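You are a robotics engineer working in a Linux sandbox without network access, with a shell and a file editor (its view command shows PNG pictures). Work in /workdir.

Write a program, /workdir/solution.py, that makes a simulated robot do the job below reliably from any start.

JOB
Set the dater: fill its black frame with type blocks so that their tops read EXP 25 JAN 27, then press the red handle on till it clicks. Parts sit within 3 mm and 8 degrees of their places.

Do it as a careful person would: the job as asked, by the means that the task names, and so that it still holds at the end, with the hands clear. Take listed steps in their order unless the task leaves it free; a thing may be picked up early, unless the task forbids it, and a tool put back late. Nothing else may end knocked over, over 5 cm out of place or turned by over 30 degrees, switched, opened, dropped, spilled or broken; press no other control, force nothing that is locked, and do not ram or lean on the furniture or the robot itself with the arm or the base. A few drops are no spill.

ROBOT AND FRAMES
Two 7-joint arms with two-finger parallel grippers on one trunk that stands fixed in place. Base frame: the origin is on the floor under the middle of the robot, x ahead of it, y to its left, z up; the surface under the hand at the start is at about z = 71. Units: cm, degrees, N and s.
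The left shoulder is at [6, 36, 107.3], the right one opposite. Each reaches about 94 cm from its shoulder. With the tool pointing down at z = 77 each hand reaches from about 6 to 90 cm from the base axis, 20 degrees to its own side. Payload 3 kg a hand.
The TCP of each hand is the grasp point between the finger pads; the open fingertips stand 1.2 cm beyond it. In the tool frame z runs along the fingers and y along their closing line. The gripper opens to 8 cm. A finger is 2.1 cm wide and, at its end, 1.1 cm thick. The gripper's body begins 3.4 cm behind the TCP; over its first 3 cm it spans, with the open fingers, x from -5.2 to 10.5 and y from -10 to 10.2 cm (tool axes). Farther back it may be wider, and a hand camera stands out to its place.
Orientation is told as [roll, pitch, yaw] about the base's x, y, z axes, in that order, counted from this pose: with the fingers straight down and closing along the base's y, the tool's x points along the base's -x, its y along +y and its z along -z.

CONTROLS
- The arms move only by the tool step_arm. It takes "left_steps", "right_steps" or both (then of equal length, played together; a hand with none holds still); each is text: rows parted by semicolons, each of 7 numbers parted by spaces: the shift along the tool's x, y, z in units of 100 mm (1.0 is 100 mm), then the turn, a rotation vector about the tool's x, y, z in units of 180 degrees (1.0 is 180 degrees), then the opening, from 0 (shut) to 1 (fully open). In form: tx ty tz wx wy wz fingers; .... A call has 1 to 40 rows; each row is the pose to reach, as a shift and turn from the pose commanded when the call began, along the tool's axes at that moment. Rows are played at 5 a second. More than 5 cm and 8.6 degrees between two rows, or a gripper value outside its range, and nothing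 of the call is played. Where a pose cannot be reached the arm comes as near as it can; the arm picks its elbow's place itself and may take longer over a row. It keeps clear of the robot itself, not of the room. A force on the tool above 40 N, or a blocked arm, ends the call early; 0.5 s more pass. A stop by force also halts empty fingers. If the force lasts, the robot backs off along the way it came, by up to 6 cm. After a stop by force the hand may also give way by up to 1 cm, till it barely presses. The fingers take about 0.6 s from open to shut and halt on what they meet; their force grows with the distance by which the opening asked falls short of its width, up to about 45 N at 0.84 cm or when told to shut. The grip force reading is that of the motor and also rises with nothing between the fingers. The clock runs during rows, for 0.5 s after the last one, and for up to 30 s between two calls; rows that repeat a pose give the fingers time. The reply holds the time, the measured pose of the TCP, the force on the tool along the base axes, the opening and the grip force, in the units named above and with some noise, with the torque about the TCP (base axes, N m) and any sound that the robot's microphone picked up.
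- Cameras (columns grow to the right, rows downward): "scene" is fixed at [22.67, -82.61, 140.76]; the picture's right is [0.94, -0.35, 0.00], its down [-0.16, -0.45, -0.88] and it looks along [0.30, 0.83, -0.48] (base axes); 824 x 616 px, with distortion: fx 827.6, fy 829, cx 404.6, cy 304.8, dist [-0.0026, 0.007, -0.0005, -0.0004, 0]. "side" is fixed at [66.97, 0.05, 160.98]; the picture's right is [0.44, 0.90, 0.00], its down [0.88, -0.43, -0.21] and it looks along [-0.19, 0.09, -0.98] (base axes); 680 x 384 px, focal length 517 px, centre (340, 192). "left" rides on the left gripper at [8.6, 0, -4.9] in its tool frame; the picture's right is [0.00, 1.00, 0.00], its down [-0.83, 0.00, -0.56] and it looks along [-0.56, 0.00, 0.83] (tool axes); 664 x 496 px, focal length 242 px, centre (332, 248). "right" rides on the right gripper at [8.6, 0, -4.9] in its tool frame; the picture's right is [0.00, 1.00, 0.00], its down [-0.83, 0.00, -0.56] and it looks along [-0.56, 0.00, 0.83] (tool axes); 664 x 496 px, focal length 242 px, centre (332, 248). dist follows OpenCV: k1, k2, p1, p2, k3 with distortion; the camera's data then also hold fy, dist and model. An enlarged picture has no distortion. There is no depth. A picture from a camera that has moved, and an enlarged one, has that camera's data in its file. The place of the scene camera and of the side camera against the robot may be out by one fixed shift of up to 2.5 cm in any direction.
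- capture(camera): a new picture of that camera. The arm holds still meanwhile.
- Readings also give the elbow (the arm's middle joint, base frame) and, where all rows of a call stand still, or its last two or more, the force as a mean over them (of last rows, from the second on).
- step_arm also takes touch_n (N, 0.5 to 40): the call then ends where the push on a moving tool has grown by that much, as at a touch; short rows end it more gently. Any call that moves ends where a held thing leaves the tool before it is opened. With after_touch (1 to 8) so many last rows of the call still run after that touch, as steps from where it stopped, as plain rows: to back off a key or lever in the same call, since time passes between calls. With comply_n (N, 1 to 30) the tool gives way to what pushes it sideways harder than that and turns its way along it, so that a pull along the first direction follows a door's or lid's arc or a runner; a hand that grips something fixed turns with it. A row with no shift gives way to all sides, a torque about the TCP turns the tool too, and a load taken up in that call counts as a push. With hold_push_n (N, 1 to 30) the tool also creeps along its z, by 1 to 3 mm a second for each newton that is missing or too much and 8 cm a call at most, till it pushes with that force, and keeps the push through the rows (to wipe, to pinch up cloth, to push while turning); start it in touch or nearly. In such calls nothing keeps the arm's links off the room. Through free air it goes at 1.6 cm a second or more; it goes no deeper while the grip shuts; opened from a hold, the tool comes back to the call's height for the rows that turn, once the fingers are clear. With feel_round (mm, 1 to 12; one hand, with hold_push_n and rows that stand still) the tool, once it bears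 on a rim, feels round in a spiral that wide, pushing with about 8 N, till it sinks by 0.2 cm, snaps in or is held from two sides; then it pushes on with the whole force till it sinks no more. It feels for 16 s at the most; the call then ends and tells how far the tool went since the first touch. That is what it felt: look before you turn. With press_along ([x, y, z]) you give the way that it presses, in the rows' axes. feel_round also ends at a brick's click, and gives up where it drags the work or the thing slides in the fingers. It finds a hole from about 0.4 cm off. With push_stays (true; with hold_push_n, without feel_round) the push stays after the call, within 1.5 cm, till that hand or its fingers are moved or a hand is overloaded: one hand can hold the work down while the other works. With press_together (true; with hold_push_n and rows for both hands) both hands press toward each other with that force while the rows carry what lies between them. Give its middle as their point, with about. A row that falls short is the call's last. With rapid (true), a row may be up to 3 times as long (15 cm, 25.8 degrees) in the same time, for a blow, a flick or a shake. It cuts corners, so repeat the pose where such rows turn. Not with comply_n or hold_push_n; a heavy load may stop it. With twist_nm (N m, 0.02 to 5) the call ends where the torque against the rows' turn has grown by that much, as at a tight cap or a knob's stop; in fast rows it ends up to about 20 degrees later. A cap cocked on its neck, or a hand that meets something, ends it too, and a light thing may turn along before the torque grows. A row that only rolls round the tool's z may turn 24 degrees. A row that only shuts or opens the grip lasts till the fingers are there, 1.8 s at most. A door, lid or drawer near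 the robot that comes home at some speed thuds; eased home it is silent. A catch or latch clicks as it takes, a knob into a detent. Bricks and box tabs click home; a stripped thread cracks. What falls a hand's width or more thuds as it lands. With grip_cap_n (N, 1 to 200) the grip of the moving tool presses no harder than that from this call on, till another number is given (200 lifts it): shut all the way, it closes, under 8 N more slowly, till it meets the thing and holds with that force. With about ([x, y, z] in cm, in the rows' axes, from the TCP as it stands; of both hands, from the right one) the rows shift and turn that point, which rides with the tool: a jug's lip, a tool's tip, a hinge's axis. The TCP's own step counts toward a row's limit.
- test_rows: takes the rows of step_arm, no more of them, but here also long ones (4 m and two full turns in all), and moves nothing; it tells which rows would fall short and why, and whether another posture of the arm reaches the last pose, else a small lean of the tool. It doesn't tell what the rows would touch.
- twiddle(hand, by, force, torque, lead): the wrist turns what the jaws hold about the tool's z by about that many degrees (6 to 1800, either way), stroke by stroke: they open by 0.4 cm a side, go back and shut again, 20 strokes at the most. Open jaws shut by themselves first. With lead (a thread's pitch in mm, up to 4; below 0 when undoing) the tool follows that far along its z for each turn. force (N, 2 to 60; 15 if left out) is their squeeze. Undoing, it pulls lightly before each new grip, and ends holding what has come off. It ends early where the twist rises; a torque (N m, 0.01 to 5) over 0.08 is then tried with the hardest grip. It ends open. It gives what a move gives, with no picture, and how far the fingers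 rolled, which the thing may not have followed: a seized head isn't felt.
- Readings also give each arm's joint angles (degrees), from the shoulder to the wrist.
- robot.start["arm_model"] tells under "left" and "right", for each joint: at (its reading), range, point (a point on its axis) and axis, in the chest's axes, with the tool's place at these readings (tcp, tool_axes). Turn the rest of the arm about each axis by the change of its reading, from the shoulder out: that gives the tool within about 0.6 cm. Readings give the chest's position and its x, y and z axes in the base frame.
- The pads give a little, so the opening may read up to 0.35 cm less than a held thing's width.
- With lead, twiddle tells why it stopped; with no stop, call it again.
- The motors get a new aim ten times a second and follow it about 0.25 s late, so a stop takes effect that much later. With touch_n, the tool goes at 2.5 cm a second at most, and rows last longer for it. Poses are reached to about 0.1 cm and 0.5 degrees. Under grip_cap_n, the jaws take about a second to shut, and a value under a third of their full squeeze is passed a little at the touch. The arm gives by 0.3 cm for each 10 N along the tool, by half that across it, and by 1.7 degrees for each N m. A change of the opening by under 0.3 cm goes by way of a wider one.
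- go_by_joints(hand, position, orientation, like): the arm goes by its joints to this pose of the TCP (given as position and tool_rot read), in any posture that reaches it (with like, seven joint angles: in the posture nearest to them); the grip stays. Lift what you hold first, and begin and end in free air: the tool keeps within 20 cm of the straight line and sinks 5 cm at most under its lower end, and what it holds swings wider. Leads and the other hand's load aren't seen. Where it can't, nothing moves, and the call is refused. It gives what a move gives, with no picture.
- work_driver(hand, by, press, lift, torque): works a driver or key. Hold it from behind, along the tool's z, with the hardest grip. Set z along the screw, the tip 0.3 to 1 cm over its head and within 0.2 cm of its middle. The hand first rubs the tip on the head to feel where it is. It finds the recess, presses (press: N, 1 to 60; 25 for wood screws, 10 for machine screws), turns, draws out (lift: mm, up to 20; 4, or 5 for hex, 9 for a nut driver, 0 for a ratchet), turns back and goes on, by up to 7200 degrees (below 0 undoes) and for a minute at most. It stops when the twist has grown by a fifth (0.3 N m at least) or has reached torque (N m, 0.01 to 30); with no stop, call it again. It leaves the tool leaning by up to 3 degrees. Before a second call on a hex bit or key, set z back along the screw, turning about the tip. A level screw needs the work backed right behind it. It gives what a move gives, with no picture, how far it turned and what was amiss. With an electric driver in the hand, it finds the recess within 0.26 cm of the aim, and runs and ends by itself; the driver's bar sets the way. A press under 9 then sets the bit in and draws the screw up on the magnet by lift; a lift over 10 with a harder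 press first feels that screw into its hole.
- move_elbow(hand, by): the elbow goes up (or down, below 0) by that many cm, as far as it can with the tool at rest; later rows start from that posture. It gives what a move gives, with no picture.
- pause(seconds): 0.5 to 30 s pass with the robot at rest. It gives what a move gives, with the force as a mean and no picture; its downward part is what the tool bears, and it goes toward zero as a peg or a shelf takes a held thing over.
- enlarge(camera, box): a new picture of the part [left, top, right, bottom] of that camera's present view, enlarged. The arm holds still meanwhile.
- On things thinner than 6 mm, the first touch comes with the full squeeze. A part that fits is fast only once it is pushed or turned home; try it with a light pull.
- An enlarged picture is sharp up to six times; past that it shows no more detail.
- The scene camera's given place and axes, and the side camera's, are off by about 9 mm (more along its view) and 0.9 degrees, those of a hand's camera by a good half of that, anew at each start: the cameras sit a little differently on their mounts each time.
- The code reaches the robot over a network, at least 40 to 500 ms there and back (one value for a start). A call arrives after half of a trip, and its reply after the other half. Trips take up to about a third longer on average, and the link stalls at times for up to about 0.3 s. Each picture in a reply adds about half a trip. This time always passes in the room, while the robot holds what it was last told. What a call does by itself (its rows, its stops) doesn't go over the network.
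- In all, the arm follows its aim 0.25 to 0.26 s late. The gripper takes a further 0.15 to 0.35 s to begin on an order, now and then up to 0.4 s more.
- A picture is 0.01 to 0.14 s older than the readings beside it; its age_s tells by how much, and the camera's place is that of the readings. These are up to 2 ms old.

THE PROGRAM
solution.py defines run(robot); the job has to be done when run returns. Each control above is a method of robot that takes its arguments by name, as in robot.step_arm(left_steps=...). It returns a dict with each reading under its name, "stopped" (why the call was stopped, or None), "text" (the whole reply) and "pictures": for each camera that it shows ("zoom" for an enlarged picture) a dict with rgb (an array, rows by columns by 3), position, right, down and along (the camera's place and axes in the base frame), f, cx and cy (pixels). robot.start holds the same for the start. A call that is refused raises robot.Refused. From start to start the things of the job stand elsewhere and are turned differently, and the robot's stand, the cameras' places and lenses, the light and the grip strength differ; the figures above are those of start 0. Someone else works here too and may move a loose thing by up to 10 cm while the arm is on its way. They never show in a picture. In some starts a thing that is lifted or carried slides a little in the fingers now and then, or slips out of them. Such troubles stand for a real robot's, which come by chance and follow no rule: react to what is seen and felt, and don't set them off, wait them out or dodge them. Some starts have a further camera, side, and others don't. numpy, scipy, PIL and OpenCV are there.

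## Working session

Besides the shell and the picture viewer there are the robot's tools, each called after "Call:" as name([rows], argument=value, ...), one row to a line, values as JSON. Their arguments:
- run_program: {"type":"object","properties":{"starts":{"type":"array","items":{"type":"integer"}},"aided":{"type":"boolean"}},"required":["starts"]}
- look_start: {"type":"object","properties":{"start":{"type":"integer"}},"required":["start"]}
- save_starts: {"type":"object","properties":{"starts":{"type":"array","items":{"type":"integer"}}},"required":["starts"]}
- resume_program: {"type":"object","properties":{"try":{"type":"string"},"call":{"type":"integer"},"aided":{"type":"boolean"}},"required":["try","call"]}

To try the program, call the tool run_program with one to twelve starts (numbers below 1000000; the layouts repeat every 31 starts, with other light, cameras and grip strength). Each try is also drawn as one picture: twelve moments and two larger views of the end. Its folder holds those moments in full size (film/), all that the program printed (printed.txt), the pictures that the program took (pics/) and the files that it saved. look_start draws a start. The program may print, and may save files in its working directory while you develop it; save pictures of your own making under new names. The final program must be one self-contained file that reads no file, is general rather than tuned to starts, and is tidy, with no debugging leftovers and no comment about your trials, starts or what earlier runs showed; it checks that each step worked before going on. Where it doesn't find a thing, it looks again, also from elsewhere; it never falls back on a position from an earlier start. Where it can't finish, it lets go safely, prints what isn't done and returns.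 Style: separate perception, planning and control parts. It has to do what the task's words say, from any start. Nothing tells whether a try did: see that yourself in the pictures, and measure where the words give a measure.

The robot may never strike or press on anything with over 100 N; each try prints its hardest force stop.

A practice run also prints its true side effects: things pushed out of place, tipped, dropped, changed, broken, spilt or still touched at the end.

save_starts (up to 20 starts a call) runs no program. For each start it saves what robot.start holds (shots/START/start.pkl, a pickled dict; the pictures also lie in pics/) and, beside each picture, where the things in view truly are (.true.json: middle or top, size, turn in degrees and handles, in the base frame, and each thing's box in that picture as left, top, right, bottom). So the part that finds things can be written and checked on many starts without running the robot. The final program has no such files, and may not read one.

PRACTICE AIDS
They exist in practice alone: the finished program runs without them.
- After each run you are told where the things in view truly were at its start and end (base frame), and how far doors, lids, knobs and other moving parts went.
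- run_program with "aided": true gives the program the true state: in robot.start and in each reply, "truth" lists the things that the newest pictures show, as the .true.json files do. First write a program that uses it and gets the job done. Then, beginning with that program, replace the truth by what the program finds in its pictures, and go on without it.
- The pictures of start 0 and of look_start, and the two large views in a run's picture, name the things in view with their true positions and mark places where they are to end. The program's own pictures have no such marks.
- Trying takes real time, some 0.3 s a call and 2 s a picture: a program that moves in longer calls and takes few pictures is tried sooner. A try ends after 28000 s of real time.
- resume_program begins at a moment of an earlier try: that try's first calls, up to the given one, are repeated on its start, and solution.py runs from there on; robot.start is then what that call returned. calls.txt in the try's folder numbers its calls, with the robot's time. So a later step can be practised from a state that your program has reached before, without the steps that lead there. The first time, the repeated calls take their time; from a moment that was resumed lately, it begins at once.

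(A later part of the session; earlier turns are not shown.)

Call:
run_program(starts=[24,25,26,27,28,29,30,301,312,323,334,345], aided=false)

```text
start 24: the program ran to its end; ended at 365 s after 291 calls; force stops 0; side effects: none; picture: runs/040_start24/film.png
truly, at the start (base frame, cm): exp type block middle [73.2, 4.1, 72.5], turned -3.0 degrees; two type block middle [79.8, 13.8, 72.5], turned -41.0 degrees; five type block middle [63.3, -4.0, 72.5], turned 41.0 degrees; jan type block middle [91.3, 19.8, 72.5], turned -71.0 degrees; two type block middle [76.4, 8.4, 72.5], turned -127.0 degrees; seven type block middle [56.4, 15.4, 72.5], turned 105.0 degrees; dater handle middle [78.7, 19.5, 73.8], turned -129.0 degrees; dater frame middle [73.2, 25.1, 72.8], turned -135.0 degrees; one type block middle [56.6, 9.2, 72.9], turned -135.0 degrees; kitchen scale tare button middle [68.5, -14.1, 72.9], slid to -0.0 (shut 0.0, open 0.2); jun type block middle [62.4, 6.6, 72.9], turned -135.0 degrees; kitchen scale middle [78.5, -16.3, 71.9], turned -135.0 degrees; three type block middle [54.6, -1.3, 72.9], turned -135.0 degrees; order card middle [87.3, -4.6, 71.0], turned -47.0 degrees; black marker pen middle [85.6, 8.0, 71.9], turned 135.0 degrees; marker cap middle [89.2, 11.3, 72.0], turned 134.0 degrees
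truly, at the end (base frame, cm): exp type block middle [76.9, 28.9, 73.1], turned -135.0 degrees; two type block middle [75.1, 27.1, 73.1], turned -135.0 degrees; five type block middle [73.8, 25.8, 73.1], turned -135.0 degrees; jan type block middle [72.0, 24.0, 73.1], turned -135.0 degrees; two type block middle [70.3, 22.3, 73.1], turned -135.0 degrees; seven type block middle [69.0, 21.0, 73.1], turned -135.0 degrees; dater handle middle [73.2, 25.2, 76.3], turned -135.0 degrees; dater frame middle [73.2, 25.2, 72.8], turned -135.0 degrees; jun type block middle [62.4, 6.6, 72.9], turned -135.0 degrees; marker cap middle [89.2, 11.3, 72.0], turned 134.0 degrees; black marker pen middle [85.6, 8.0, 71.9], turned 135.0 degrees; one type block middle [56.6, 9.2, 72.9], turned -135.0 degrees; three type block middle [54.6, -1.3, 72.9], turned -135.0 degrees; order card middle [87.3, -4.6, 71.0], turned -47.0 degrees; kitchen scale tare button middle [68.5, -14.1, 72.9], slid to -0.0 (shut 0.0, open 0.2)
truly, parts that move: kitchen scale tare button slides from 0 (shut) to 2 (open) mm: -0 at the start, -0 to -0 on the way, -0 at the end; top cabinet drawer slides from 0 (shut) to 455 (open) mm: 0 at the start, 0 to 0 on the way, 0 at the end; right front corner flap tab turns from 0 (shut) to 60 (open) degrees: 0 at the start, 0 to 0 on the way, 0 at the end; right front corner flap turns from 0 (shut) to 90 (open) degrees: 0 at the start, 0 to 0 on the way, 0 at the end; right front corner flap turns from 0 (shut) to 90 (open) degrees: 0 at the start, 0 to 0 on the way, 0 at the end; right front corner flap turns from 0 (shut) to 90 (open) degrees: 0 at the start, 0 to 0 on the way, 0 at the end
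The dater reads EXP 25 JAN 27 and its handle is on.

start 25: the program ran to its end; ended at 515 s after 407 calls; force stops 0; side effects: none; picture: runs/040_start25/film.png
truly, at the start (base frame, cm): exp type block middle [56.6, -7.3, 72.6], turned -128.0 degrees; two type block middle [77.8, -2.0, 72.5], turned 75.0 degrees; five type block middle [62.6, -26.8, 72.5], turned 51.0 degrees; jan type block middle [82.7, -8.0, 72.5], turned 107.0 degrees; two type block middle [64.1, -1.4, 72.5], turned -45.0 degrees; seven type block middle [83.2, 3.2, 72.5], turned 42.0 degrees; dater handle middle [71.9, -11.4, 73.8], turned -134.0 degrees; dater frame middle [73.2, 3.9, 72.8], turned -135.0 degrees; three type block middle [54.6, -22.5, 72.9], turned -135.0 degrees; jun type block middle [62.4, -14.6, 72.9], turned -135.0 degrees; one type block middle [56.6, -12.0, 72.9], turned -135.0 degrees; kitchen scale tare button middle [68.5, -35.3, 72.9], slid to -0.0 (shut 0.0, open 0.2); kitchen scale middle [78.5, -37.5, 71.9], turned -135.0 degrees
truly, at the end (base frame, cm): exp type block middle [76.8, 7.5, 73.1], turned -135.0 degrees; two type block middle [75.1, 5.7, 73.1], turned -136.0 degrees; five type block middle [73.8, 4.5, 73.1], turned -135.0 degrees; jan type block middle [88.3, -0.5, 72.5], turned 100.0 degrees; two type block middle [70.3, 1.0, 73.1], turned -135.0 degrees; seven type block middle [69.0, -0.3, 73.1], turned -134.0 degrees; dater handle middle [71.9, -11.4, 73.8], turned -134.0 degrees; dater frame middle [73.2, 3.9, 72.8], turned -135.0 degrees; jun type block middle [62.4, -14.6, 72.9], turned -135.0 degrees; one type block middle [56.6, -12.0, 72.9], turned -135.0 degrees; marker cap middle [89.2, -9.9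, 72.0], turned 134.0 degrees; black marker pen middle [85.6, -13.2, 71.9], turned 135.0 degrees; three type block middle [54.6, -22.5, 72.9], turned -135.0 degrees; order card middle [87.3, -25.8, 71.0], turned -47.0 degrees; kitchen scale tare button middle [68.5, -35.3, 72.9], slid to -0.0 (shut 0.0, open 0.2)
truly, parts that move: kitchen scale tare button slides from 0 (shut) to 2 (open) mm: -0 at the start, -0 to -0 on the way, -0 at the end; top cabinet drawer slides from 0 (shut) to 455 (open) mm: 0 at the start, 0 to 0 on the way, 0 at the end; right front corner flap turns from 0 (shut) to 90 (open) degrees: 0 at the start, 0 to 0 on the way, 0 at the end; right front corner flap tab turns from 0 (shut) to 60 (open) degrees: 0 at the start, 0 to 0 on the way, 0 at the end; right front corner flap turns from 0 (shut) to 90 (open) degrees: 0 at the start, 0 to 0 on the way, 0 at the end; right front corner flap turns from 0 (shut) to 90 (open) degrees: 0 at the start, 0 to 0 on the way, 0 at the end; front wall turns from 0 (shut) to 90 (open) degrees: 0 at the start, 0 to 0 on the way, 0 at the end; right side wall turns from 0 (shut) to 90 (open) degrees: 0 at the start, 0 to 0 on the way, 0 at the end
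Stopped: there is no way to get hold of the JAN block. Not done: setting the JAN block, pressing the handle on.

start 26: the program ran to its end; ended at 810 s after 488 calls; force stops 0; side effects: none; picture: runs/040_start26/film.png
truly, at the start (base frame, cm): exp type block middle [73.0, -20.5, 72.5], turned -51.0 degrees; two type block middle [60.6, -0.3, 72.1], turned -148.0 degrees; five type block middle [67.7, -5.6, 72.5], turned -39.0 degrees; jan type block middle [50.6, -11.9, 72.5], turned 95.0 degrees; two type block middle [76.6, -13.9, 72.5], turned -28.0 degrees; seven type block middle [69.5, -25.1, 72.5], turned 70.0 degrees; dater handle middle [84.2, 2.2, 73.8], turned 66.0 degrees; three type block middle [54.6, -22.5, 72.9], turned -135.0 degrees; one type block middle [56.6, -12.0, 72.9], turned -135.0 degrees; jun type block middle [62.4, -14.6, 72.9], turned -135.0 degrees; kitchen scale tare button middle [68.5, -35.3, 72.9], slid to -0.0 (shut 0.0, open 0.2); dater frame middle [73.2, 3.9, 72.8], turned -135.0 degrees; kitchen scale middle [78.5, -37.5, 71.9], turned -135.0 degrees
truly, at the end (base frame, cm): exp type block middle [76.8, 7.5, 73.1], turned -135.0 degrees; two type block middle [70.3, 0.9, 73.1], turned -135.0 degrees; five type block middle [73.8, 4.5, 73.1], turned -135.0 degrees; jan type block middle [72.1, 2.7, 73.1], turned -135.0 degrees; two type block middle [75.1, 5.8, 73.1], turned -135.0 degrees; seven type block middle [69.0, -0.4, 73.1], turned -135.0 degrees; dater handle middle [73.2, 3.8, 76.3], turned 45.0 degrees; dater frame middle [73.2, 3.8, 72.8], turned -135.0 degrees; jun type block middle [62.4, -14.6, 72.9], turned -135.0 degrees; marker cap middle [89.2, -9.9, 72.0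], turned 134.0 degrees; black marker pen middle [85.6, -13.2, 71.9], turned 135.0 degrees; one type block middle [56.6, -12.0, 72.9], turned -135.0 degrees; three type block middle [54.6, -22.5, 72.9], turned -135.0 degrees; order card middle [87.3, -25.8, 71.0], turned -47.0 degrees; kitchen scale tare button middle [68.5, -35.3, 72.9], slid to -0.0 (shut 0.0, open 0.2)
truly, parts that move: kitchen scale tare button slides from 0 (shut) to 2 (open) mm: -0 at the start, -0 to -0 on the way, -0 at the end; top cabinet drawer slides from 0 (shut) to 455 (open) mm: 0 at the start, 0 to 0 on the way, 0 at the end; right front corner flap tab turns from 0 (shut) to 60 (open) degrees: 0 at the start, 0 to 0 on the way, 0 at the end; right front corner flap turns from 0 (shut) to 90 (open) degrees: 0 at the start, 0 to 0 on the way, 0 at the end; right front corner flap turns from 0 (shut) to 90 (open) degrees: 0 at the start, 0 to 0 on the way, 0 at the end; right front corner flap turns from 0 (shut) to 90 (open) degrees: 0 at the start, 0 to 0 on the way, 0 at the end
The dater reads EXP 25 JAN 27 and its handle is on.

start 27: the program ran to its end; ended at 1594 s after 786 calls; force stops 0; side effects: none; picture: runs/040_start27/film.png
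truly, at the start (base frame, cm): exp type block middle [79.8, -2.6, 72.5], turned -146.0 degrees; two type block middle [72.6, -10.7, 72.5], turned 43.0 degrees; five type block middle [63.3, -21.6, 72.5], turned -101.0 degrees; jan type block middle [73.7, 0.1, 72.5], turned -75.0 degrees; two type block middle [69.0, -13.6, 72.5], turned 113.0 degrees; seven type block middle [56.9, -19.0, 72.5], turned -90.0 degrees; dater handle middle [81.7, 10.5, 73.8], turned -124.0 degrees; kitchen scale tare button middle [65.0, -31.7, 72.9], slid to -0.0 (shut 0.0, open 0.2); three type block middle [51.1, -19.0, 72.9], turned -135.0 degrees; jun type block middle [58.9, -11.1, 72.9], turned -135.0 degrees; kitchen scale middle [75.0, -33.9, 71.9], turned -135.0 degrees; one type block middle [53.0, -8.5, 72.9], turned -135.0 degrees; dater frame middle [69.7, 7.4, 72.8], turned -135.0 degrees; order card middle [83.8, -22.3, 71.0], turned -47.0 degrees; black marker pen middle [82.0, -9.7, 71.9], turned 135.0 degrees; card offcut middle [91.2, -31.8, 71.0], turned -115.0 degrees
truly, at the end (base frame, cm): exp type block middle [73.3, 11.1, 73.1], turned -135.0 degrees; two type block middle [71.5, 9.3, 73.1], turned -135.0 degrees; five type block middle [70.3, 8.0, 73.1], turned -136.0 degrees; jan type block middle [68.5, 6.3, 73.1], turned -135.0 degrees; two type block middle [66.7, 4.5, 73.1], turned -136.0 degrees; seven type block middle [65.4, 3.2, 73.1], turned -136.0 degrees; dater handle middle [69.6, 7.4, 76.3], turned -135.0 degrees; dater frame middle [69.6, 7.4, 72.8], turned -135.0 degrees; jun type block middle [58.9, -11.1, 72.9], turned -135.0 degrees; marker cap middle [85.6, -6.4, 72.0], turned 134.0 degrees; black marker pen middle [82.0, -9.7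, 71.9], turned 135.0 degrees; one type block middle [53.0, -8.5, 72.9], turned -135.0 degrees; three type block middle [51.1, -19.0, 72.9], turned -135.0 degrees; order card middle [83.8, -22.3, 71.0], turned -47.0 degrees; kitchen scale tare button middle [65.0, -31.7, 72.9], slid to -0.0 (shut 0.0, open 0.2)
truly, parts that move: kitchen scale tare button slides from 0 (shut) to 2 (open) mm: -0 at the start, -0 to -0 on the way, -0 at the end; top cabinet drawer slides from 0 (shut) to 455 (open) mm: 0 at the start, 0 to 0 on the way, 0 at the end; right front corner flap tab turns from 0 (shut) to 60 (open) degrees: 0 at the start, 0 to 0 on the way, 0 at the end; right front corner flap turns from 0 (shut) to 90 (open) degrees: 0 at the start, 0 to 0 on the way, 0 at the end
The dater reads EXP 25 JAN 27 and its handle is on.

start 28: the program ran to its end; ended at 575 s after 338 calls; force stops 0; side effects: none; picture: runs/040_start28/film.png
truly, at the start (base frame, cm): exp type block middle [51.4, 1.9, 72.5], turned -175.0 degrees; two type block middle [55.6, -8.5, 72.5], turned -87.0 degrees; five type block middle [58.3, -24.4, 72.5], turned -131.0 degrees; jan type block middle [39.3, -24.0, 72.5], turned 90.0 degrees; two type block middle [52.0, -4.8, 72.5], turned -120.0 degrees; seven type block middle [55.1, -15.3, 72.5], turned -62.0 degrees; dater handle middle [52.4, 20.2, 73.8], turned 54.0 degrees; three type block middle [49.5, -27.3, 72.9], turned -90.0 degrees; jun type block middle [49.5, -16.2, 72.9], turned -90.0 degrees; one type block middle [43.5, -18.5, 72.9], turned -90.0 degrees; kitchen scale tare button middle [68.4, -26.5, 72.9], slid to -0.0 (shut 0.0, open 0.2); right front corner flap tab middle [78.6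, 34.7, 74.0], turned to 0.0 degrees (shut 0.0, open 60.0); kitchen scale middle [77.0, -21.0, 71.9], turned -90.0 degrees; right front corner flap middle [80.2, 33.2, 74.0], turned to 0.0 degrees (shut 0.0, open 90.0); right front corner flap middle [80.0, 33.7, 73.9], turned to 0.0 degrees (shut 0.0, open 90.0); black marker pen middle [64.8, 1.1, 71.9], turned 180.0 degrees
truly, at the end (base frame, cm): exp type block middle [44.0, 9.7, 73.1], turned -90.0 degrees; two type block middle [44.0, 0.4, 73.1], turned -90.0 degrees; five type block middle [44.0, 5.4, 73.1], turned -90.0 degrees; jan type block middle [44.0, 2.9, 73.1], turned -90.0 degrees; two type block middle [44.0, 7.2, 73.1], turned -90.0 degrees; seven type block middle [44.0, -1.4, 73.1], turned -90.0 degrees; dater handle middle [44.0, 4.5, 76.3], turned -90.0 degrees; dater frame middle [44.0, 4.5, 72.8], turned -90.0 degrees; jun type block middle [49.5, -16.2, 72.9], turned -90.0 degrees; marker cap middle [65.1, 6.1, 72.0], turned 179.0 degrees; black marker pen middle [64.8, 1.1, 71.9], turned 180.0 degrees; one type block middle [43.5, -18.5, 72.9], turned -90.0 degrees; three type block middle [49.5, -27.3, 72.9], turned -90.0 degrees; order card middle [75.0, -6.5, 71.0], turned -2.0 degrees; kitchen scale tare button middle [68.4, -26.5, 72.9], slid to -0.0 (shut 0.0, open 0.2)
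truly, parts that move: kitchen scale tare button slides from 0 (shut) to 2 (open) mm: -0 at the start, -0 to -0 on the way, -0 at the end; right front corner flap tab turns from 0 (shut) to 60 (open) degrees: 0 at the start, 0 to 0 on the way, 0 at the end; right front corner flap turns from 0 (shut) to 90 (open) degrees: 0 at the start, 0 to 0 on the way, 0 at the end; right front corner flap turns from 0 (shut) to 90 (open) degrees: 0 at the start, 0 to 0 on the way, 0 at the end; front wall turns from 0 (shut) to 90 (open) degrees: 0 at the start, 0 to 0 on the way, 0 at the end; front wall turns from 0 (shut) to 90 (open) degrees: 0 at the start, 0 to 0 on the way, 0 at the end; right side wall front tab turns from 0 (shut) to 60 (open) degrees: -0 at the start, -0 to -0 on the way, -0 at the end; right side wall turns from 0 (shut) to 90 (open) degrees: 0 at the start, 0 to 0 on the way, 0 at the end
The dater reads EXP 25 JAN 27 and its handle is on.

start 29: the program ran to its end; ended at 374 s after 283 calls; force stops 0; side effects: none; picture: runs/040_start29/film.png
truly, at the start (base frame, cm): exp type block middle [67.7, -3.9, 72.5], turned 94.0 degrees; two type block middle [58.5, 16.6, 72.5], turned 30.0 degrees; five type block middle [56.2, 12.7, 72.5], turned -10.0 degrees; jan type block middle [61.5, 8.2, 72.5], turned -124.0 degrees; two type block middle [56.6, -6.6, 72.5], turned -81.0 degrees; seven type block middle [66.4, 6.5, 72.5], turned -173.0 degrees; dater handle middle [76.9, 14.4, 73.8], turned 72.0 degrees; kitchen scale tare button middle [61.5, -21.1, 72.9], slid to -0.0 (shut 0.0, open 0.2); dater frame middle [66.1, 18.0, 72.8], turned -135.0 degrees; kitchen scale middle [71.4, -23.3, 71.9], turned -135.0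 degrees; order card middle [80.3, -11.7, 71.0], turned -47.0 degrees; three type block middle [47.5, -8.3, 72.9], turned -135.0 degrees; ink pad middle [83.1, -40.6, 71.8], turned -135.0 degrees; rubber stamp middle [89.8, -31.8, 74.9], turned -131.0 degrees; card offcut middle [87.7, -21.2, 71.0], turned -115.0 degrees; jun type block middle [55.4, -0.5, 72.9], turned -135.0 degrees
truly, at the end (base frame, cm): exp type block middle [69.8, 21.7, 73.1], turned -135.0 degrees; two type block middle [68.0, 19.9, 73.1], turned -135.0 degrees; five type block middle [66.8, 18.7, 73.1], turned -135.0 degrees; jan type block middle [65.0, 16.9, 73.1], turned -135.0 degrees; two type block middle [63.2, 15.2, 73.1], turned -135.0 degrees; seven type block middle [61.9, 13.9, 73.1], turned -135.0 degrees; dater handle middle [66.1, 18.1, 76.3], turned 45.0 degrees; dater frame middle [66.1, 18.1, 72.8], turned -135.0 degrees; jun type block middle [55.4, -0.5, 72.9], turned -135.0 degrees; marker cap middle [82.1, 4.3, 72.0], turned 134.0 degrees; black marker pen middle [78.5, 1.0, 71.9], turned 135.0 degrees; one type block middle [49.5, 2.1, 72.9], turned -135.0 degrees; three type block middle [47.5, -8.3, 72.9], turned -135.0 degrees; order card middle [80.3, -11.7, 71.0], turned -47.0 degrees; kitchen scale tare button middle [61.5, -21.1, 72.9], slid to -0.0 (shut 0.0, open 0.2)
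truly, parts that move: kitchen scale tare button slides from 0 (shut) to 2 (open) mm: -0 at the start, -0 to -0 on the way, -0 at the end; top cabinet drawer slides from 0 (shut) to 455 (open) mm: 0 at the start, 0 to 0 on the way, 0 at the end; right front corner flap tab turns from 0 (shut) to 60 (open) degrees: 0 at the start, 0 to 0 on the way, 0 at the end; right front corner flap turns from 0 (shut) to 90 (open) degrees: 0 at the start, 0 to 0 on the way, 0 at the end; front wall turns from 0 (shut) to 90 (open) degrees: 0 at the start, 0 to 0 on the way, 0 at the end
The dater reads EXP 25 JAN 27 and its handle is on.

start 30: the program ran to its end; ended at 289 s after 250 calls; force stops 0; side effects: none; picture: runs/040_start30/film.png
truly, at the start (base frame, cm): exp type block middle [45.4, -2.3, 72.5], turned 157.0 degrees; two type block middle [52.7, -22.3, 72.5], turned -92.0 degrees; five type block middle [53.6, 6.3, 72.5], turned -84.0 degrees; jan type block middle [61.8, -17.0, 72.5], turned -50.0 degrees; two type block middle [64.1, -10.9, 72.5], turned -171.0 degrees; seven type block middle [60.6, -3.2, 72.5], turned -128.0 degrees; dater handle middle [74.5, 6.9, 73.8], turned 36.0 degrees; jun type block middle [51.8, -11.1, 72.9], turned -135.0 degrees; three type block middle [44.0, -18.9, 72.9], turned -135.0 degrees; kitchen scale tare button middle [57.9, -31.7, 72.9], slid to -0.0 (shut 0.0, open 0.2); dater frame middle [62.6, 7.4, 72.8], turned -135.0 degrees; one type block middle [46.0, -8.5, 72.9], turned -135.0 degrees; kitchen scale middle [67.9, -33.9, 71.9], turned -135.0 degrees; black marker pen middle [74.9, -9.7, 71.9], turned 135.0 degrees; order card middle [76.7, -22.3, 71.0], turned -47.0 degrees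; marker cap middle [78.6, -6.3, 72.0], turned 134.0 degrees
truly, at the end (base frame, cm): exp type block middle [66.2, 11.2, 73.1], turned -135.0 degrees; two type block middle [59.6, 4.6, 73.1], turned -135.0 degrees; five type block middle [63.2, 8.1, 73.1], turned -135.0 degrees; jan type block middle [61.4, 6.4, 73.1], turned -135.0 degrees; two type block middle [64.5, 9.4, 73.1], turned -135.0 degrees; seven type block middle [58.4, 3.4, 73.1], turned -135.0 degrees; dater handle middle [62.6, 7.5, 76.3], turned 45.0 degrees; dater frame middle [62.6, 7.5, 72.8], turned -135.0 degrees; jun type block middle [51.8, -11.1, 72.9], turned -135.0 degrees; marker cap middle [78.6, -6.3, 72.0], turned 134.0 degrees; black marker pen middle [74.9, -9.7, 71.9], turned 135.0 degrees; one type block middle [46.0, -8.5, 72.9], turned -135.0 degrees; three type block middle [44.0, -18.9, 72.9], turned -135.0 degrees; order card middle [76.7, -22.3, 71.0], turned -47.0 degrees; kitchen scale tare button middle [57.9, -31.7, 72.9], slid to -0.0 (shut 0.0, open 0.2)
truly, parts that move: kitchen scale tare button slides from 0 (shut) to 2 (open) mm: -0 at the start, -0 to -0 on the way, -0 at the end; top cabinet drawer slides from 0 (shut) to 455 (open) mm: 0 at the start, 0 to 0 on the way, 0 at the end; right front corner flap turns from 0 (shut) to 90 (open) degrees: 0 at the start, 0 to 0 on the way, 0 at the end
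The dater reads EXP 25 JAN 27 and its handle is on.

start 301: the program ran to its end; ended at 337 s after 255 calls; force stops 0; side effects: none; picture: runs/040_start301/film.png
truly, at the start (base frame, cm): exp type block middle [58.3, -4.6, 72.9], turned -135.0 degrees; two type block middle [72.5, 7.5, 72.5], turned 29.0 degrees; five type block middle [66.9, -9.9, 72.5], turned 147.0 degrees; jan type block middle [74.5, -3.0, 72.5], turned 11.0 degrees; two type block middle [76.1, 11.8, 72.5], turned 105.0 degrees; seven type block middle [57.7, 8.4, 72.5], turned 56.0 degrees; dater handle middle [86.4, 17.7, 73.8], turned -142.0 degrees; three type block middle [54.6, -8.3, 72.9], turned -135.0 degrees; dater frame middle [73.2, 18.0, 72.8], turned -135.0 degrees; one type block middle [56.6, 2.1, 72.9], turned -135.0 degrees; kitchen scale tare button middle [68.5, -21.1, 72.9], slid to -0.0 (shut 0.0, open 0.2); jun type block middle [62.4, -0.5, 72.9], turned -135.0 degrees; kitchen scale middle [78.5, -23.3, 71.9], turned -135.0 degrees
truly, at the end (base frame, cm): exp type block middle [76.9, 21.8, 73.1], turned -135.0 degrees; two type block middle [70.3, 15.2, 73.1], turned -135.0 degrees; five type block middle [73.8, 18.7, 73.1], turned -135.0 degrees; jan type block middle [72.0, 17.0, 73.1], turned -135.0 degrees; two type block middle [75.1, 20.0, 73.1], turned -135.0 degrees; seven type block middle [69.1, 13.9, 73.1], turned -135.0 degrees; dater handle middle [73.2, 18.1, 76.3], turned -135.0 degrees; dater frame middle [73.2, 18.1, 72.8], turned -135.0 degrees; jun type block middle [62.4, -0.5, 72.9], turned -135.0 degrees; marker cap middle [89.2, 4.3, 72.0], turned 134.0 degrees; black marker pen middle [85.6, 1.0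, 71.9], turned 135.0 degrees; one type block middle [56.6, 2.1, 72.9], turned -135.0 degrees; three type block middle [54.6, -8.3, 72.9], turned -135.0 degrees; order card middle [87.3, -11.7, 71.0], turned -47.0 degrees; kitchen scale tare button middle [68.5, -21.1, 72.9], slid to -0.0 (shut 0.0, open 0.2)
truly, parts that move: kitchen scale tare button slides from 0 (shut) to 2 (open) mm: -0 at the start, -0 to -0 on the way, -0 at the end; right front corner flap tab turns from 0 (shut) to 60 (open) degrees: 0 at the start, 0 to 0 on the way, 0 at the end; right front corner flap turns from 0 (shut) to 90 (open) degrees: 0 at the start, 0 to 0 on the way, 0 at the end; right side wall front tab turns from 0 (shut) to 60 (open) degrees: -0 at the start, -0 to -0 on the way, -0 at the end; top cabinet drawer slides from 0 (shut) to 455 (open) mm: 0 at the start, 0 to 0 on the way, 0 at the end
The dater reads EXP 25 JAN 27 and its handle is on.

start 312: the program ran to its end; ended at 479 s after 316 calls; force stops 0; side effects: none; picture: runs/040_start312/film.png
truly, at the start (base frame, cm): exp type block middle [67.8, -13.0, 72.5], turned -116.0 degrees; two type block middle [81.8, 5.2, 72.5], turned 35.0 degrees; five type block middle [63.4, 5.9, 72.5], turned 24.0 degrees; jan type block middle [89.1, 7.2, 72.5], turned 120.0 degrees; two type block middle [68.0, 1.6, 72.5], turned -71.0 degrees; seven type block middle [62.8, -15.1, 72.5], turned -80.0 degrees; dater handle middle [75.6, -3.3, 73.8], turned -139.0 degrees; three type block middle [54.6, -15.4, 72.9], turned -135.0 degrees; one type block middle [56.6, -4.9, 72.9], turned -135.0 degrees; jun type block middle [62.4, -7.6, 72.9], turned -135.0 degrees; kitchen scale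 tare button middle [68.5, -28.2, 72.9], slid to -0.0 (shut 0.0, open 0.2); dater frame middle [73.2, 11.0, 72.8], turned -135.0 degrees; kitchen scale middle [78.5, -30.4, 71.9], turned -135.0 degrees
truly, at the end (base frame, cm): exp type block middle [76.8, 14.7, 73.1], turned -135.0 degrees; two type block middle [75.1, 12.9, 73.1], turned -135.0 degrees; five type block middle [73.9, 11.7, 73.1], turned -135.0 degrees; jan type block middle [72.1, 9.9, 73.1], turned -135.0 degrees; two type block middle [70.3, 8.1, 73.1], turned -135.0 degrees; seven type block middle [69.0, 6.9, 73.1], turned -135.0 degrees; dater handle middle [73.2, 11.0, 76.3], turned -135.0 degrees; dater frame middle [73.2, 11.0, 72.8], turned -135.0 degrees; jun type block middle [62.4, -7.6, 72.9], turned -135.0 degrees; marker cap middle [89.2, -2.8, 72.0], turned 134.0 degrees; black marker pen middle [85.6, -6.1, 71.9], turned 135.0 degrees; one type block middle [56.6, -4.9, 72.9], turned -135.0 degrees; three type block middle [54.6, -15.4, 72.9], turned -135.0 degrees; order card middle [87.3, -18.7, 71.0], turned -47.0 degrees; kitchen scale tare button middle [68.5, -28.2, 72.9], slid to -0.0 (shut 0.0, open 0.2)
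truly, parts that move: kitchen scale tare button slides from 0 (shut) to 2 (open) mm: -0 at the start, -0 to -0 on the way, -0 at the end; top cabinet drawer slides from 0 (shut) to 455 (open) mm: 0 at the start, 0 to 0 on the way, 0 at the end; right front corner flap turns from 0 (shut) to 90 (open) degrees: 0 at the start, 0 to 0 on the way, 0 at the end; right front corner flap tab turns from 0 (shut) to 60 (open) degrees: 0 at the start, 0 to 0 on the way, 0 at the end
The dater reads EXP 25 JAN 27 and its handle is on.

start 323: the program ran to its end; ended at 369 s after 273 calls; force stops 0; side effects: none; picture: runs/040_start323/film.png
truly, at the start (base frame, cm): exp type block middle [65.7, -11.1, 72.5], turned 116.0 degrees; two type block middle [62.4, -18.1, 72.5], turned 23.0 degrees; five type block middle [63.3, 1.3, 72.5], turned -102.0 degrees; jan type block middle [55.4, -19.9, 72.5], turned 110.0 degrees; two type block middle [71.2, -6.4, 72.5], turned 64.0 degrees; seven type block middle [66.0, -2.0, 72.5], turned -143.0 degrees; dater handle middle [77.6, 4.4, 73.8], turned -160.0 degrees; three type block middle [47.5, -15.4, 72.9], turned -135.0 degrees; jun type block middle [55.4, -7.6, 72.9], turned -135.0 degrees; one type block middle [49.5, -4.9, 72.9], turned -135.0 degrees; kitchen scale tare button middle [61.5, -28.2, 72.9], slid to -0.0 (shut 0.0, open 0.2); dater frame middle [66.1, 11.0, 72.8], turned -135.0 degrees; kitchen scale middle [71.4, -30.4, 71.9], turned -135.0 degrees
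truly, at the end (base frame, cm): exp type block middle [69.8, 14.6, 73.1], turned -135.0 degrees; two type block middle [63.3, 8.1, 73.1], turned -135.0 degrees; five type block middle [66.8, 11.6, 73.1], turned -135.0 degrees; jan type block middle [65.0, 9.8, 73.1], turned -135.0 degrees; two type block middle [68.1, 12.9, 73.1], turned -135.0 degrees; seven type block middle [62.0, 6.8, 73.1], turned -135.0 degrees; dater handle middle [66.2, 11.0, 76.3], turned -135.0 degrees; dater frame middle [66.2, 11.0, 72.8], turned -135.0 degrees; jun type block middle [55.4, -7.6, 72.9], turned -135.0 degrees; marker cap middle [82.1, -2.8, 72.0], turned 134.0 degrees; black marker pen middle [78.5, -6.1, 71.9], turned 135.0 degrees; one type block middle [49.5, -4.9, 72.9], turned -135.0 degrees; three type block middle [47.5, -15.4, 72.9], turned -135.0 degrees; order card middle [80.3, -18.7, 71.0], turned -47.0 degrees; kitchen scale tare button middle [61.5, -28.2, 72.9], slid to -0.0 (shut 0.0, open 0.2)
truly, parts that move: kitchen scale tare button slides from 0 (shut) to 2 (open) mm: -0 at the start, -0 to -0 on the way, -0 at the end; top cabinet drawer slides from 0 (shut) to 455 (open) mm: 0 at the start, 0 to 0 on the way, 0 at the end; right front corner flap tab turns from 0 (shut) to 60 (open) degrees: 0 at the start, 0 to 0 on the way, 0 at the end; right front corner flap turns from 0 (shut) to 90 (open) degrees: 0 at the start, 0 to 0 on the way, 0 at the end
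The dater reads EXP 25 JAN 27 and its handle is on.

start 334: the program ran to its end; ended at 442 s after 317 calls; force stops 0; side effects: none; picture: runs/040_start334/film.png
truly, at the start (base frame, cm): exp type block middle [73.2, 4.1, 72.5], turned -3.0 degrees; two type block middle [79.8, 13.8, 72.5], turned -41.0 degrees; five type block middle [63.3, -4.0, 72.5], turned 41.0 degrees; jan type block middle [91.3, 19.8, 72.5], turned -71.0 degrees; two type block middle [76.4, 8.5, 72.5], turned -127.0 degrees; seven type block middle [56.4, 15.4, 72.5], turned 105.0 degrees; dater handle middle [78.7, 19.5, 73.8], turned -129.0 degrees; three type block middle [54.6, -1.3, 72.9], turned -135.0 degrees; kitchen scale tare button middle [68.5, -14.1, 72.9], slid to -0.0 (shut 0.0, open 0.2); dater frame middle [73.2, 25.1, 72.8], turned -135.0 degrees; jun type block middle [62.4, 6.6, 72.9], turned -135.0 degrees; one type block middle [56.6, 9.2, 72.9], turned -135.0 degrees; kitchen scale middle [78.5, -16.2, 71.9], turned -135.0 degrees
truly, at the end (base frame, cm): exp type block middle [76.9, 28.8, 73.1], turned -135.0 degrees; two type block middle [75.1, 27.0, 73.1], turned -135.0 degrees; five type block middle [73.8, 25.8, 73.1], turned -135.0 degrees; jan type block middle [72.1, 24.0, 73.1], turned -135.0 degrees; two type block middle [70.3, 22.2, 73.1], turned -135.0 degrees; seven type block middle [69.0, 21.0, 73.1], turned -135.0 degrees; dater handle middle [73.2, 25.1, 76.3], turned -135.0 degrees; dater frame middle [73.2, 25.1, 72.8], turned -135.0 degrees; jun type block middle [62.4, 6.6, 72.9], turned -135.0 degrees; marker cap middle [89.2, 11.3, 72.0], turned 134.0 degrees; black marker pen middle [85.6, 8.0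, 71.9], turned 135.0 degrees; one type block middle [56.6, 9.2, 72.9], turned -135.0 degrees; three type block middle [54.6, -1.3, 72.9], turned -135.0 degrees; order card middle [87.3, -4.6, 71.0], turned -47.0 degrees; kitchen scale tare button middle [68.5, -14.1, 72.9], slid to -0.0 (shut 0.0, open 0.2)
truly, parts that move: kitchen scale tare button slides from 0 (shut) to 2 (open) mm: -0 at the start, -0 to -0 on the way, -0 at the end; top cabinet drawer slides from 0 (shut) to 455 (open) mm: 0 at the start, 0 to 0 on the way, 0 at the end; right front corner flap tab turns from 0 (shut) to 60 (open) degrees: 0 at the start, 0 to 0 on the way, 0 at the end; right front corner flap turns from 0 (shut) to 90 (open) degrees: 0 at the start, 0 to 0 on the way, 0 at the end; right front corner flap turns from 0 (shut) to 90 (open) degrees: 0 at the start, 0 to 0 on the way, 0 at the end; right front corner flap turns from 0 (shut) to 90 (open) degrees: 0 at the start, 0 to 0 on the way, 0 at the end
The dater reads EXP 25 JAN 27 and its handle is on.

start 345: the program ran to its end; ended at 342 s after 252 calls; force stops 0; side effects: none; picture: runs/040_start345/film.png
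truly, at the start (base frame, cm): exp type block middle [70.2, 4.4, 72.5], turned 65.0 degrees; two type block middle [59.0, -5.5, 72.5], turned -42.0 degrees; five type block middle [54.8, -10.2, 72.5], turned -77.0 degrees; jan type block middle [51.2, -14.9, 72.5], turned 158.0 degrees; two type block middle [66.0, -2.4, 72.5], turned 169.0 degrees; seven type block middle [63.9, -9.4, 72.5], turned -135.0 degrees; dater handle middle [66.8, 8.7, 73.8], turned -133.0 degrees; kitchen scale tare button middle [57.9, -24.7, 72.9], slid to -0.0 (shut 0.0, open 0.2); kitchen scale middle [67.9, -26.9, 71.9], turned -135.0 degrees; three type block middle [44.0, -11.9, 72.9], turned -135.0 degrees; jun type block middle [51.8, -4.0, 72.9], turned -135.0 degrees; one type block middle [46.0, -1.4, 72.9], turned -135.0 degrees; order card middle [76.7, -15.2, 71.0], turned -47.0 degrees; dater frame middle [62.6, 14.5, 72.8], turned -135.0 degrees; ink pad middle [79.5, -44.2, 71.8], turned -135.0 degrees; black marker pen middle [74.9, -2.6, 71.9], turned 135.0 degrees
truly, at the end (base frame, cm): exp type block middle [66.3, 18.1, 73.1], turned -135.0 degrees; two type block middle [59.7, 11.5, 73.1], turned -135.0 degrees; five type block middle [63.2, 15.0, 73.1], turned -135.0 degrees; jan type block middle [61.5, 13.3, 73.1], turned -135.0 degrees; two type block middle [64.5, 16.3, 73.1], turned -135.0 degrees; seven type block middle [58.5, 10.3, 73.1], turned -135.0 degrees; dater handle middle [62.6, 14.4, 76.3], turned -135.0 degrees; dater frame middle [62.6, 14.4, 72.8], turned -135.0 degrees; jun type block middle [51.8, -4.0, 72.9], turned -135.0 degrees; marker cap middle [78.6, 0.7, 72.0], turned 134.0 degrees; black marker pen middle [74.9, -2.6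, 71.9], turned 135.0 degrees; one type block middle [46.0, -1.4, 72.9], turned -135.0 degrees; three type block middle [44.0, -11.9, 72.9], turned -135.0 degrees; order card middle [76.7, -15.2, 71.0], turned -47.0 degrees; kitchen scale tare button middle [57.9, -24.7, 72.9], slid to -0.0 (shut 0.0, open 0.2)
truly, parts that move: kitchen scale tare button slides from 0 (shut) to 2 (open) mm: -0 at the start, -0 to -0 on the way, -0 at the end; top cabinet drawer slides from 0 (shut) to 455 (open) mm: 0 at the start, 0 to 0 on the way, 0 at the end; right front corner flap tab turns from 0 (shut) to 60 (open) degrees: 0 at the start, 0 to 0 on the way, 0 at the end
The dater reads EXP 25 JAN 27 and its handle is on.
```

View /workdir/runs/040_start25/film.png

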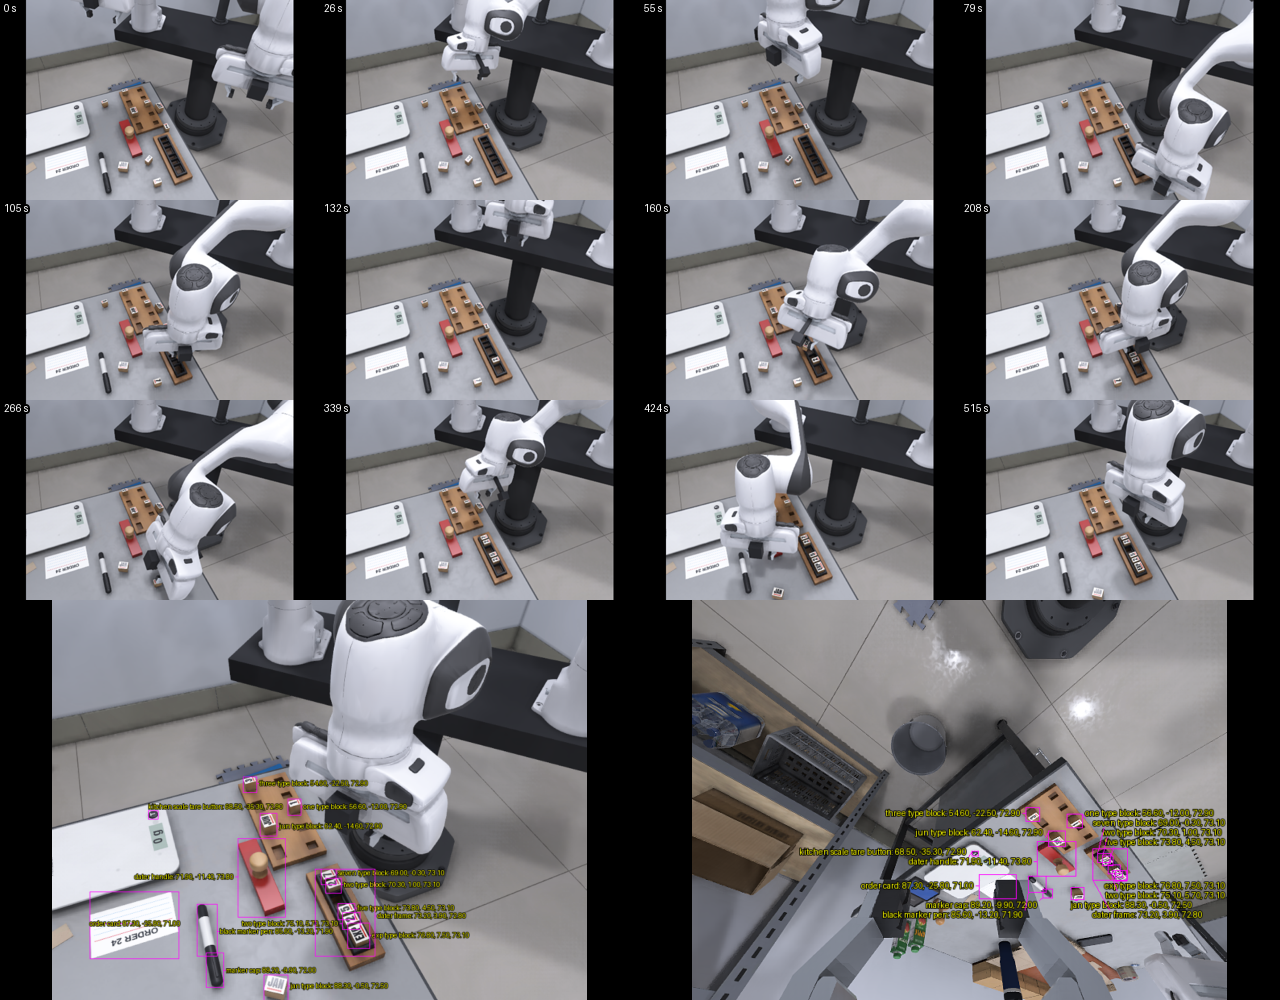

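```bash
cd /workdir && ls runs/040_start25 runs/040_start25/pics | head -80; cut -c1-170 runs/040_start25/calls.txt | tail -130
```

```text
runs/040_start25:
calls.txt
film
film.png
pics
printed.txt
solution.py

runs/040_start25/pics:
000_left.json
000_left.png
000_right.json
000_right.png
000_scene.json
000_scene.png
000_side.json
000_side.png
005_left.json
005_left.png
006_zoom.json
006_zoom.png
008_zoom.json
008_zoom.png
009_zoom.json
009_zoom.png
010_zoom.json
010_zoom.png
013_left.json
013_left.png
014_zoom.json
014_zoom.png
015_zoom.json
015_zoom.png
016_zoom.json
016_zoom.png
018_zoom.json
018_zoom.png
021_left.json
021_left.png
022_zoom.json
022_zoom.png
023_zoom.json
023_zoom.png
024_zoom.json
024_zoom.png
025_zoom.json
025_zoom.png
029_zoom.json
029_zoom.png
032_zoom.json
032_zoom.png
036_zoom.json
036_zoom.png
039_zoom.json
039_zoom.png
043_zoom.json
043_zoom.png
047_zoom.json
047_zoom.png
054_left.json
054_left.png
057_left.json
057_left.png
061_left.json
061_left.png
064_zoom.json
064_zoom.png
076_zoom.json
076_zoom.png
086_zoom.json
086_zoom.png
091_zoom.json
091_zoom.png
094_zoom.json
094_zoom.png
110_zoom.json
110_zoom.png
116_zoom.json
116_zoom.png
121_zoom.json
278 337.6 s step_arm
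279 337.7 s enlarge
280 338.0 s test_rows
281 339.1 s step_arm
282 339.2 s test_rows
283 343.8 s step_arm
284 345.3 s step_arm
285 347.3 s step_arm
286 347.4 s test_rows
287 351.6 s step_arm
288 351.6 s test_rows
289 354.4 s step_arm
290 354.4 s enlarge
291 354.6 s test_rows
292 355.7 s step_arm
293 355.8 s test_rows
294 359.1 s step_arm
295 359.1 s enlarge
296 360.6 s step_arm
297 362.1 s step_arm
298 362.2 s enlarge
299 363.6 s step_arm
300 363.7 s test_rows
301 366.5 s step_arm
302 366.5 s enlarge
303 374.4 s step_arm
304 374.5 s test_rows
305 378.8 s step_arm
306 378.9 s capture
307 379.0 s test_rows
308 381.3 s step_arm
309 381.4 s capture
310 381.5 s test_rows
311 383.6 s step_arm
312 383.7 s capture
313 387.4 s test_rows
314 391.4 s step_arm
315 391.4 s test_rows
316 394.6 s step_arm
317 394.6 s test_rows
318 397.0 s step_arm
319 397.1 s enlarge
320 397.6 s test_rows
321 401.7 s step_arm
322 401.8 s enlarge
323 402.3 s test_rows
324 406.2 s step_arm
325 406.3 s enlarge
326 406.9 s test_rows
327 411.0 s step_arm
328 411.1 s enlarge
329 411.6 s test_rows
330 414.9 s step_arm
331 415.0 s enlarge
332 415.5 s test_rows
333 420.5 s step_arm
334 420.5 s test_rows
335 422.5 s step_arm
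336 422.5 s enlarge
337 423.9 s step_arm
338 424.0 s test_rows
339 425.1 s step_arm
340 425.2 s enlarge
341 425.5 s test_rows
342 430.5 s step_arm
343 430.5 s test_rows
344 431.7 s step_arm
345 431.7 s enlarge
346 431.9 s test_rows
347 434.8 s step_arm
348 434.9 s enlarge
349 437.6 s step_arm
350 437.6 s test_rows
351 442.6 s step_arm
352 442.6 s test_rows
353 445.4 s step_arm
354 445.4 s test_rows
355 448.4 s step_arm
356 448.5 s test_rows
357 451.0 s step_arm
358 451.1 s enlarge
359 451.4 s test_rows
360 454.0 s step_arm
361 454.0 s enlarge
362 457.1 s step_arm
363 457.1 s test_rows
364 460.3 s step_arm
365 460.3 s capture
366 460.4 s test_rows
367 462.8 s step_arm
368 462.8 s capture
369 462.9 s test_rows
370 465.1 s step_arm
371 465.1 s capture
372 468.5 s test_rows
373 470.5 s step_arm
374 470.5 s enlarge
375 471.2 s test_rows
376 474.1 s step_arm
377 474.2 s enlarge
378 478.1 s step_arm
379 478.2 s test_rows
380 481.4 s step_arm
381 481.4 s capture
382 481.5 s test_rows
383 484.1 s step_arm
384 484.1 s capture
385 484.2 s test_rows
386 486.4 s step_arm
387 486.4 s capture
388 489.0 s test_rows
389 491.0 s step_arm
390 491.0 s enlarge
391 491.6 s test_rows
392 494.5 s step_arm
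393 494.6 s enlarge
394 498.6 s step_arm
395 498.6 s test_rows
396 501.8 s step_arm
397 501.8 s capture
398 501.9 s test_rows
399 504.3 s step_arm
400 504.3 s capture
401 504.4 s test_rows
402 506.6 s step_arm
403 506.6 s capture
404 510.2 s test_rows
405 512.1 s step_arm
406 512.2 s enlarge
407 514.7 s step_arm
```

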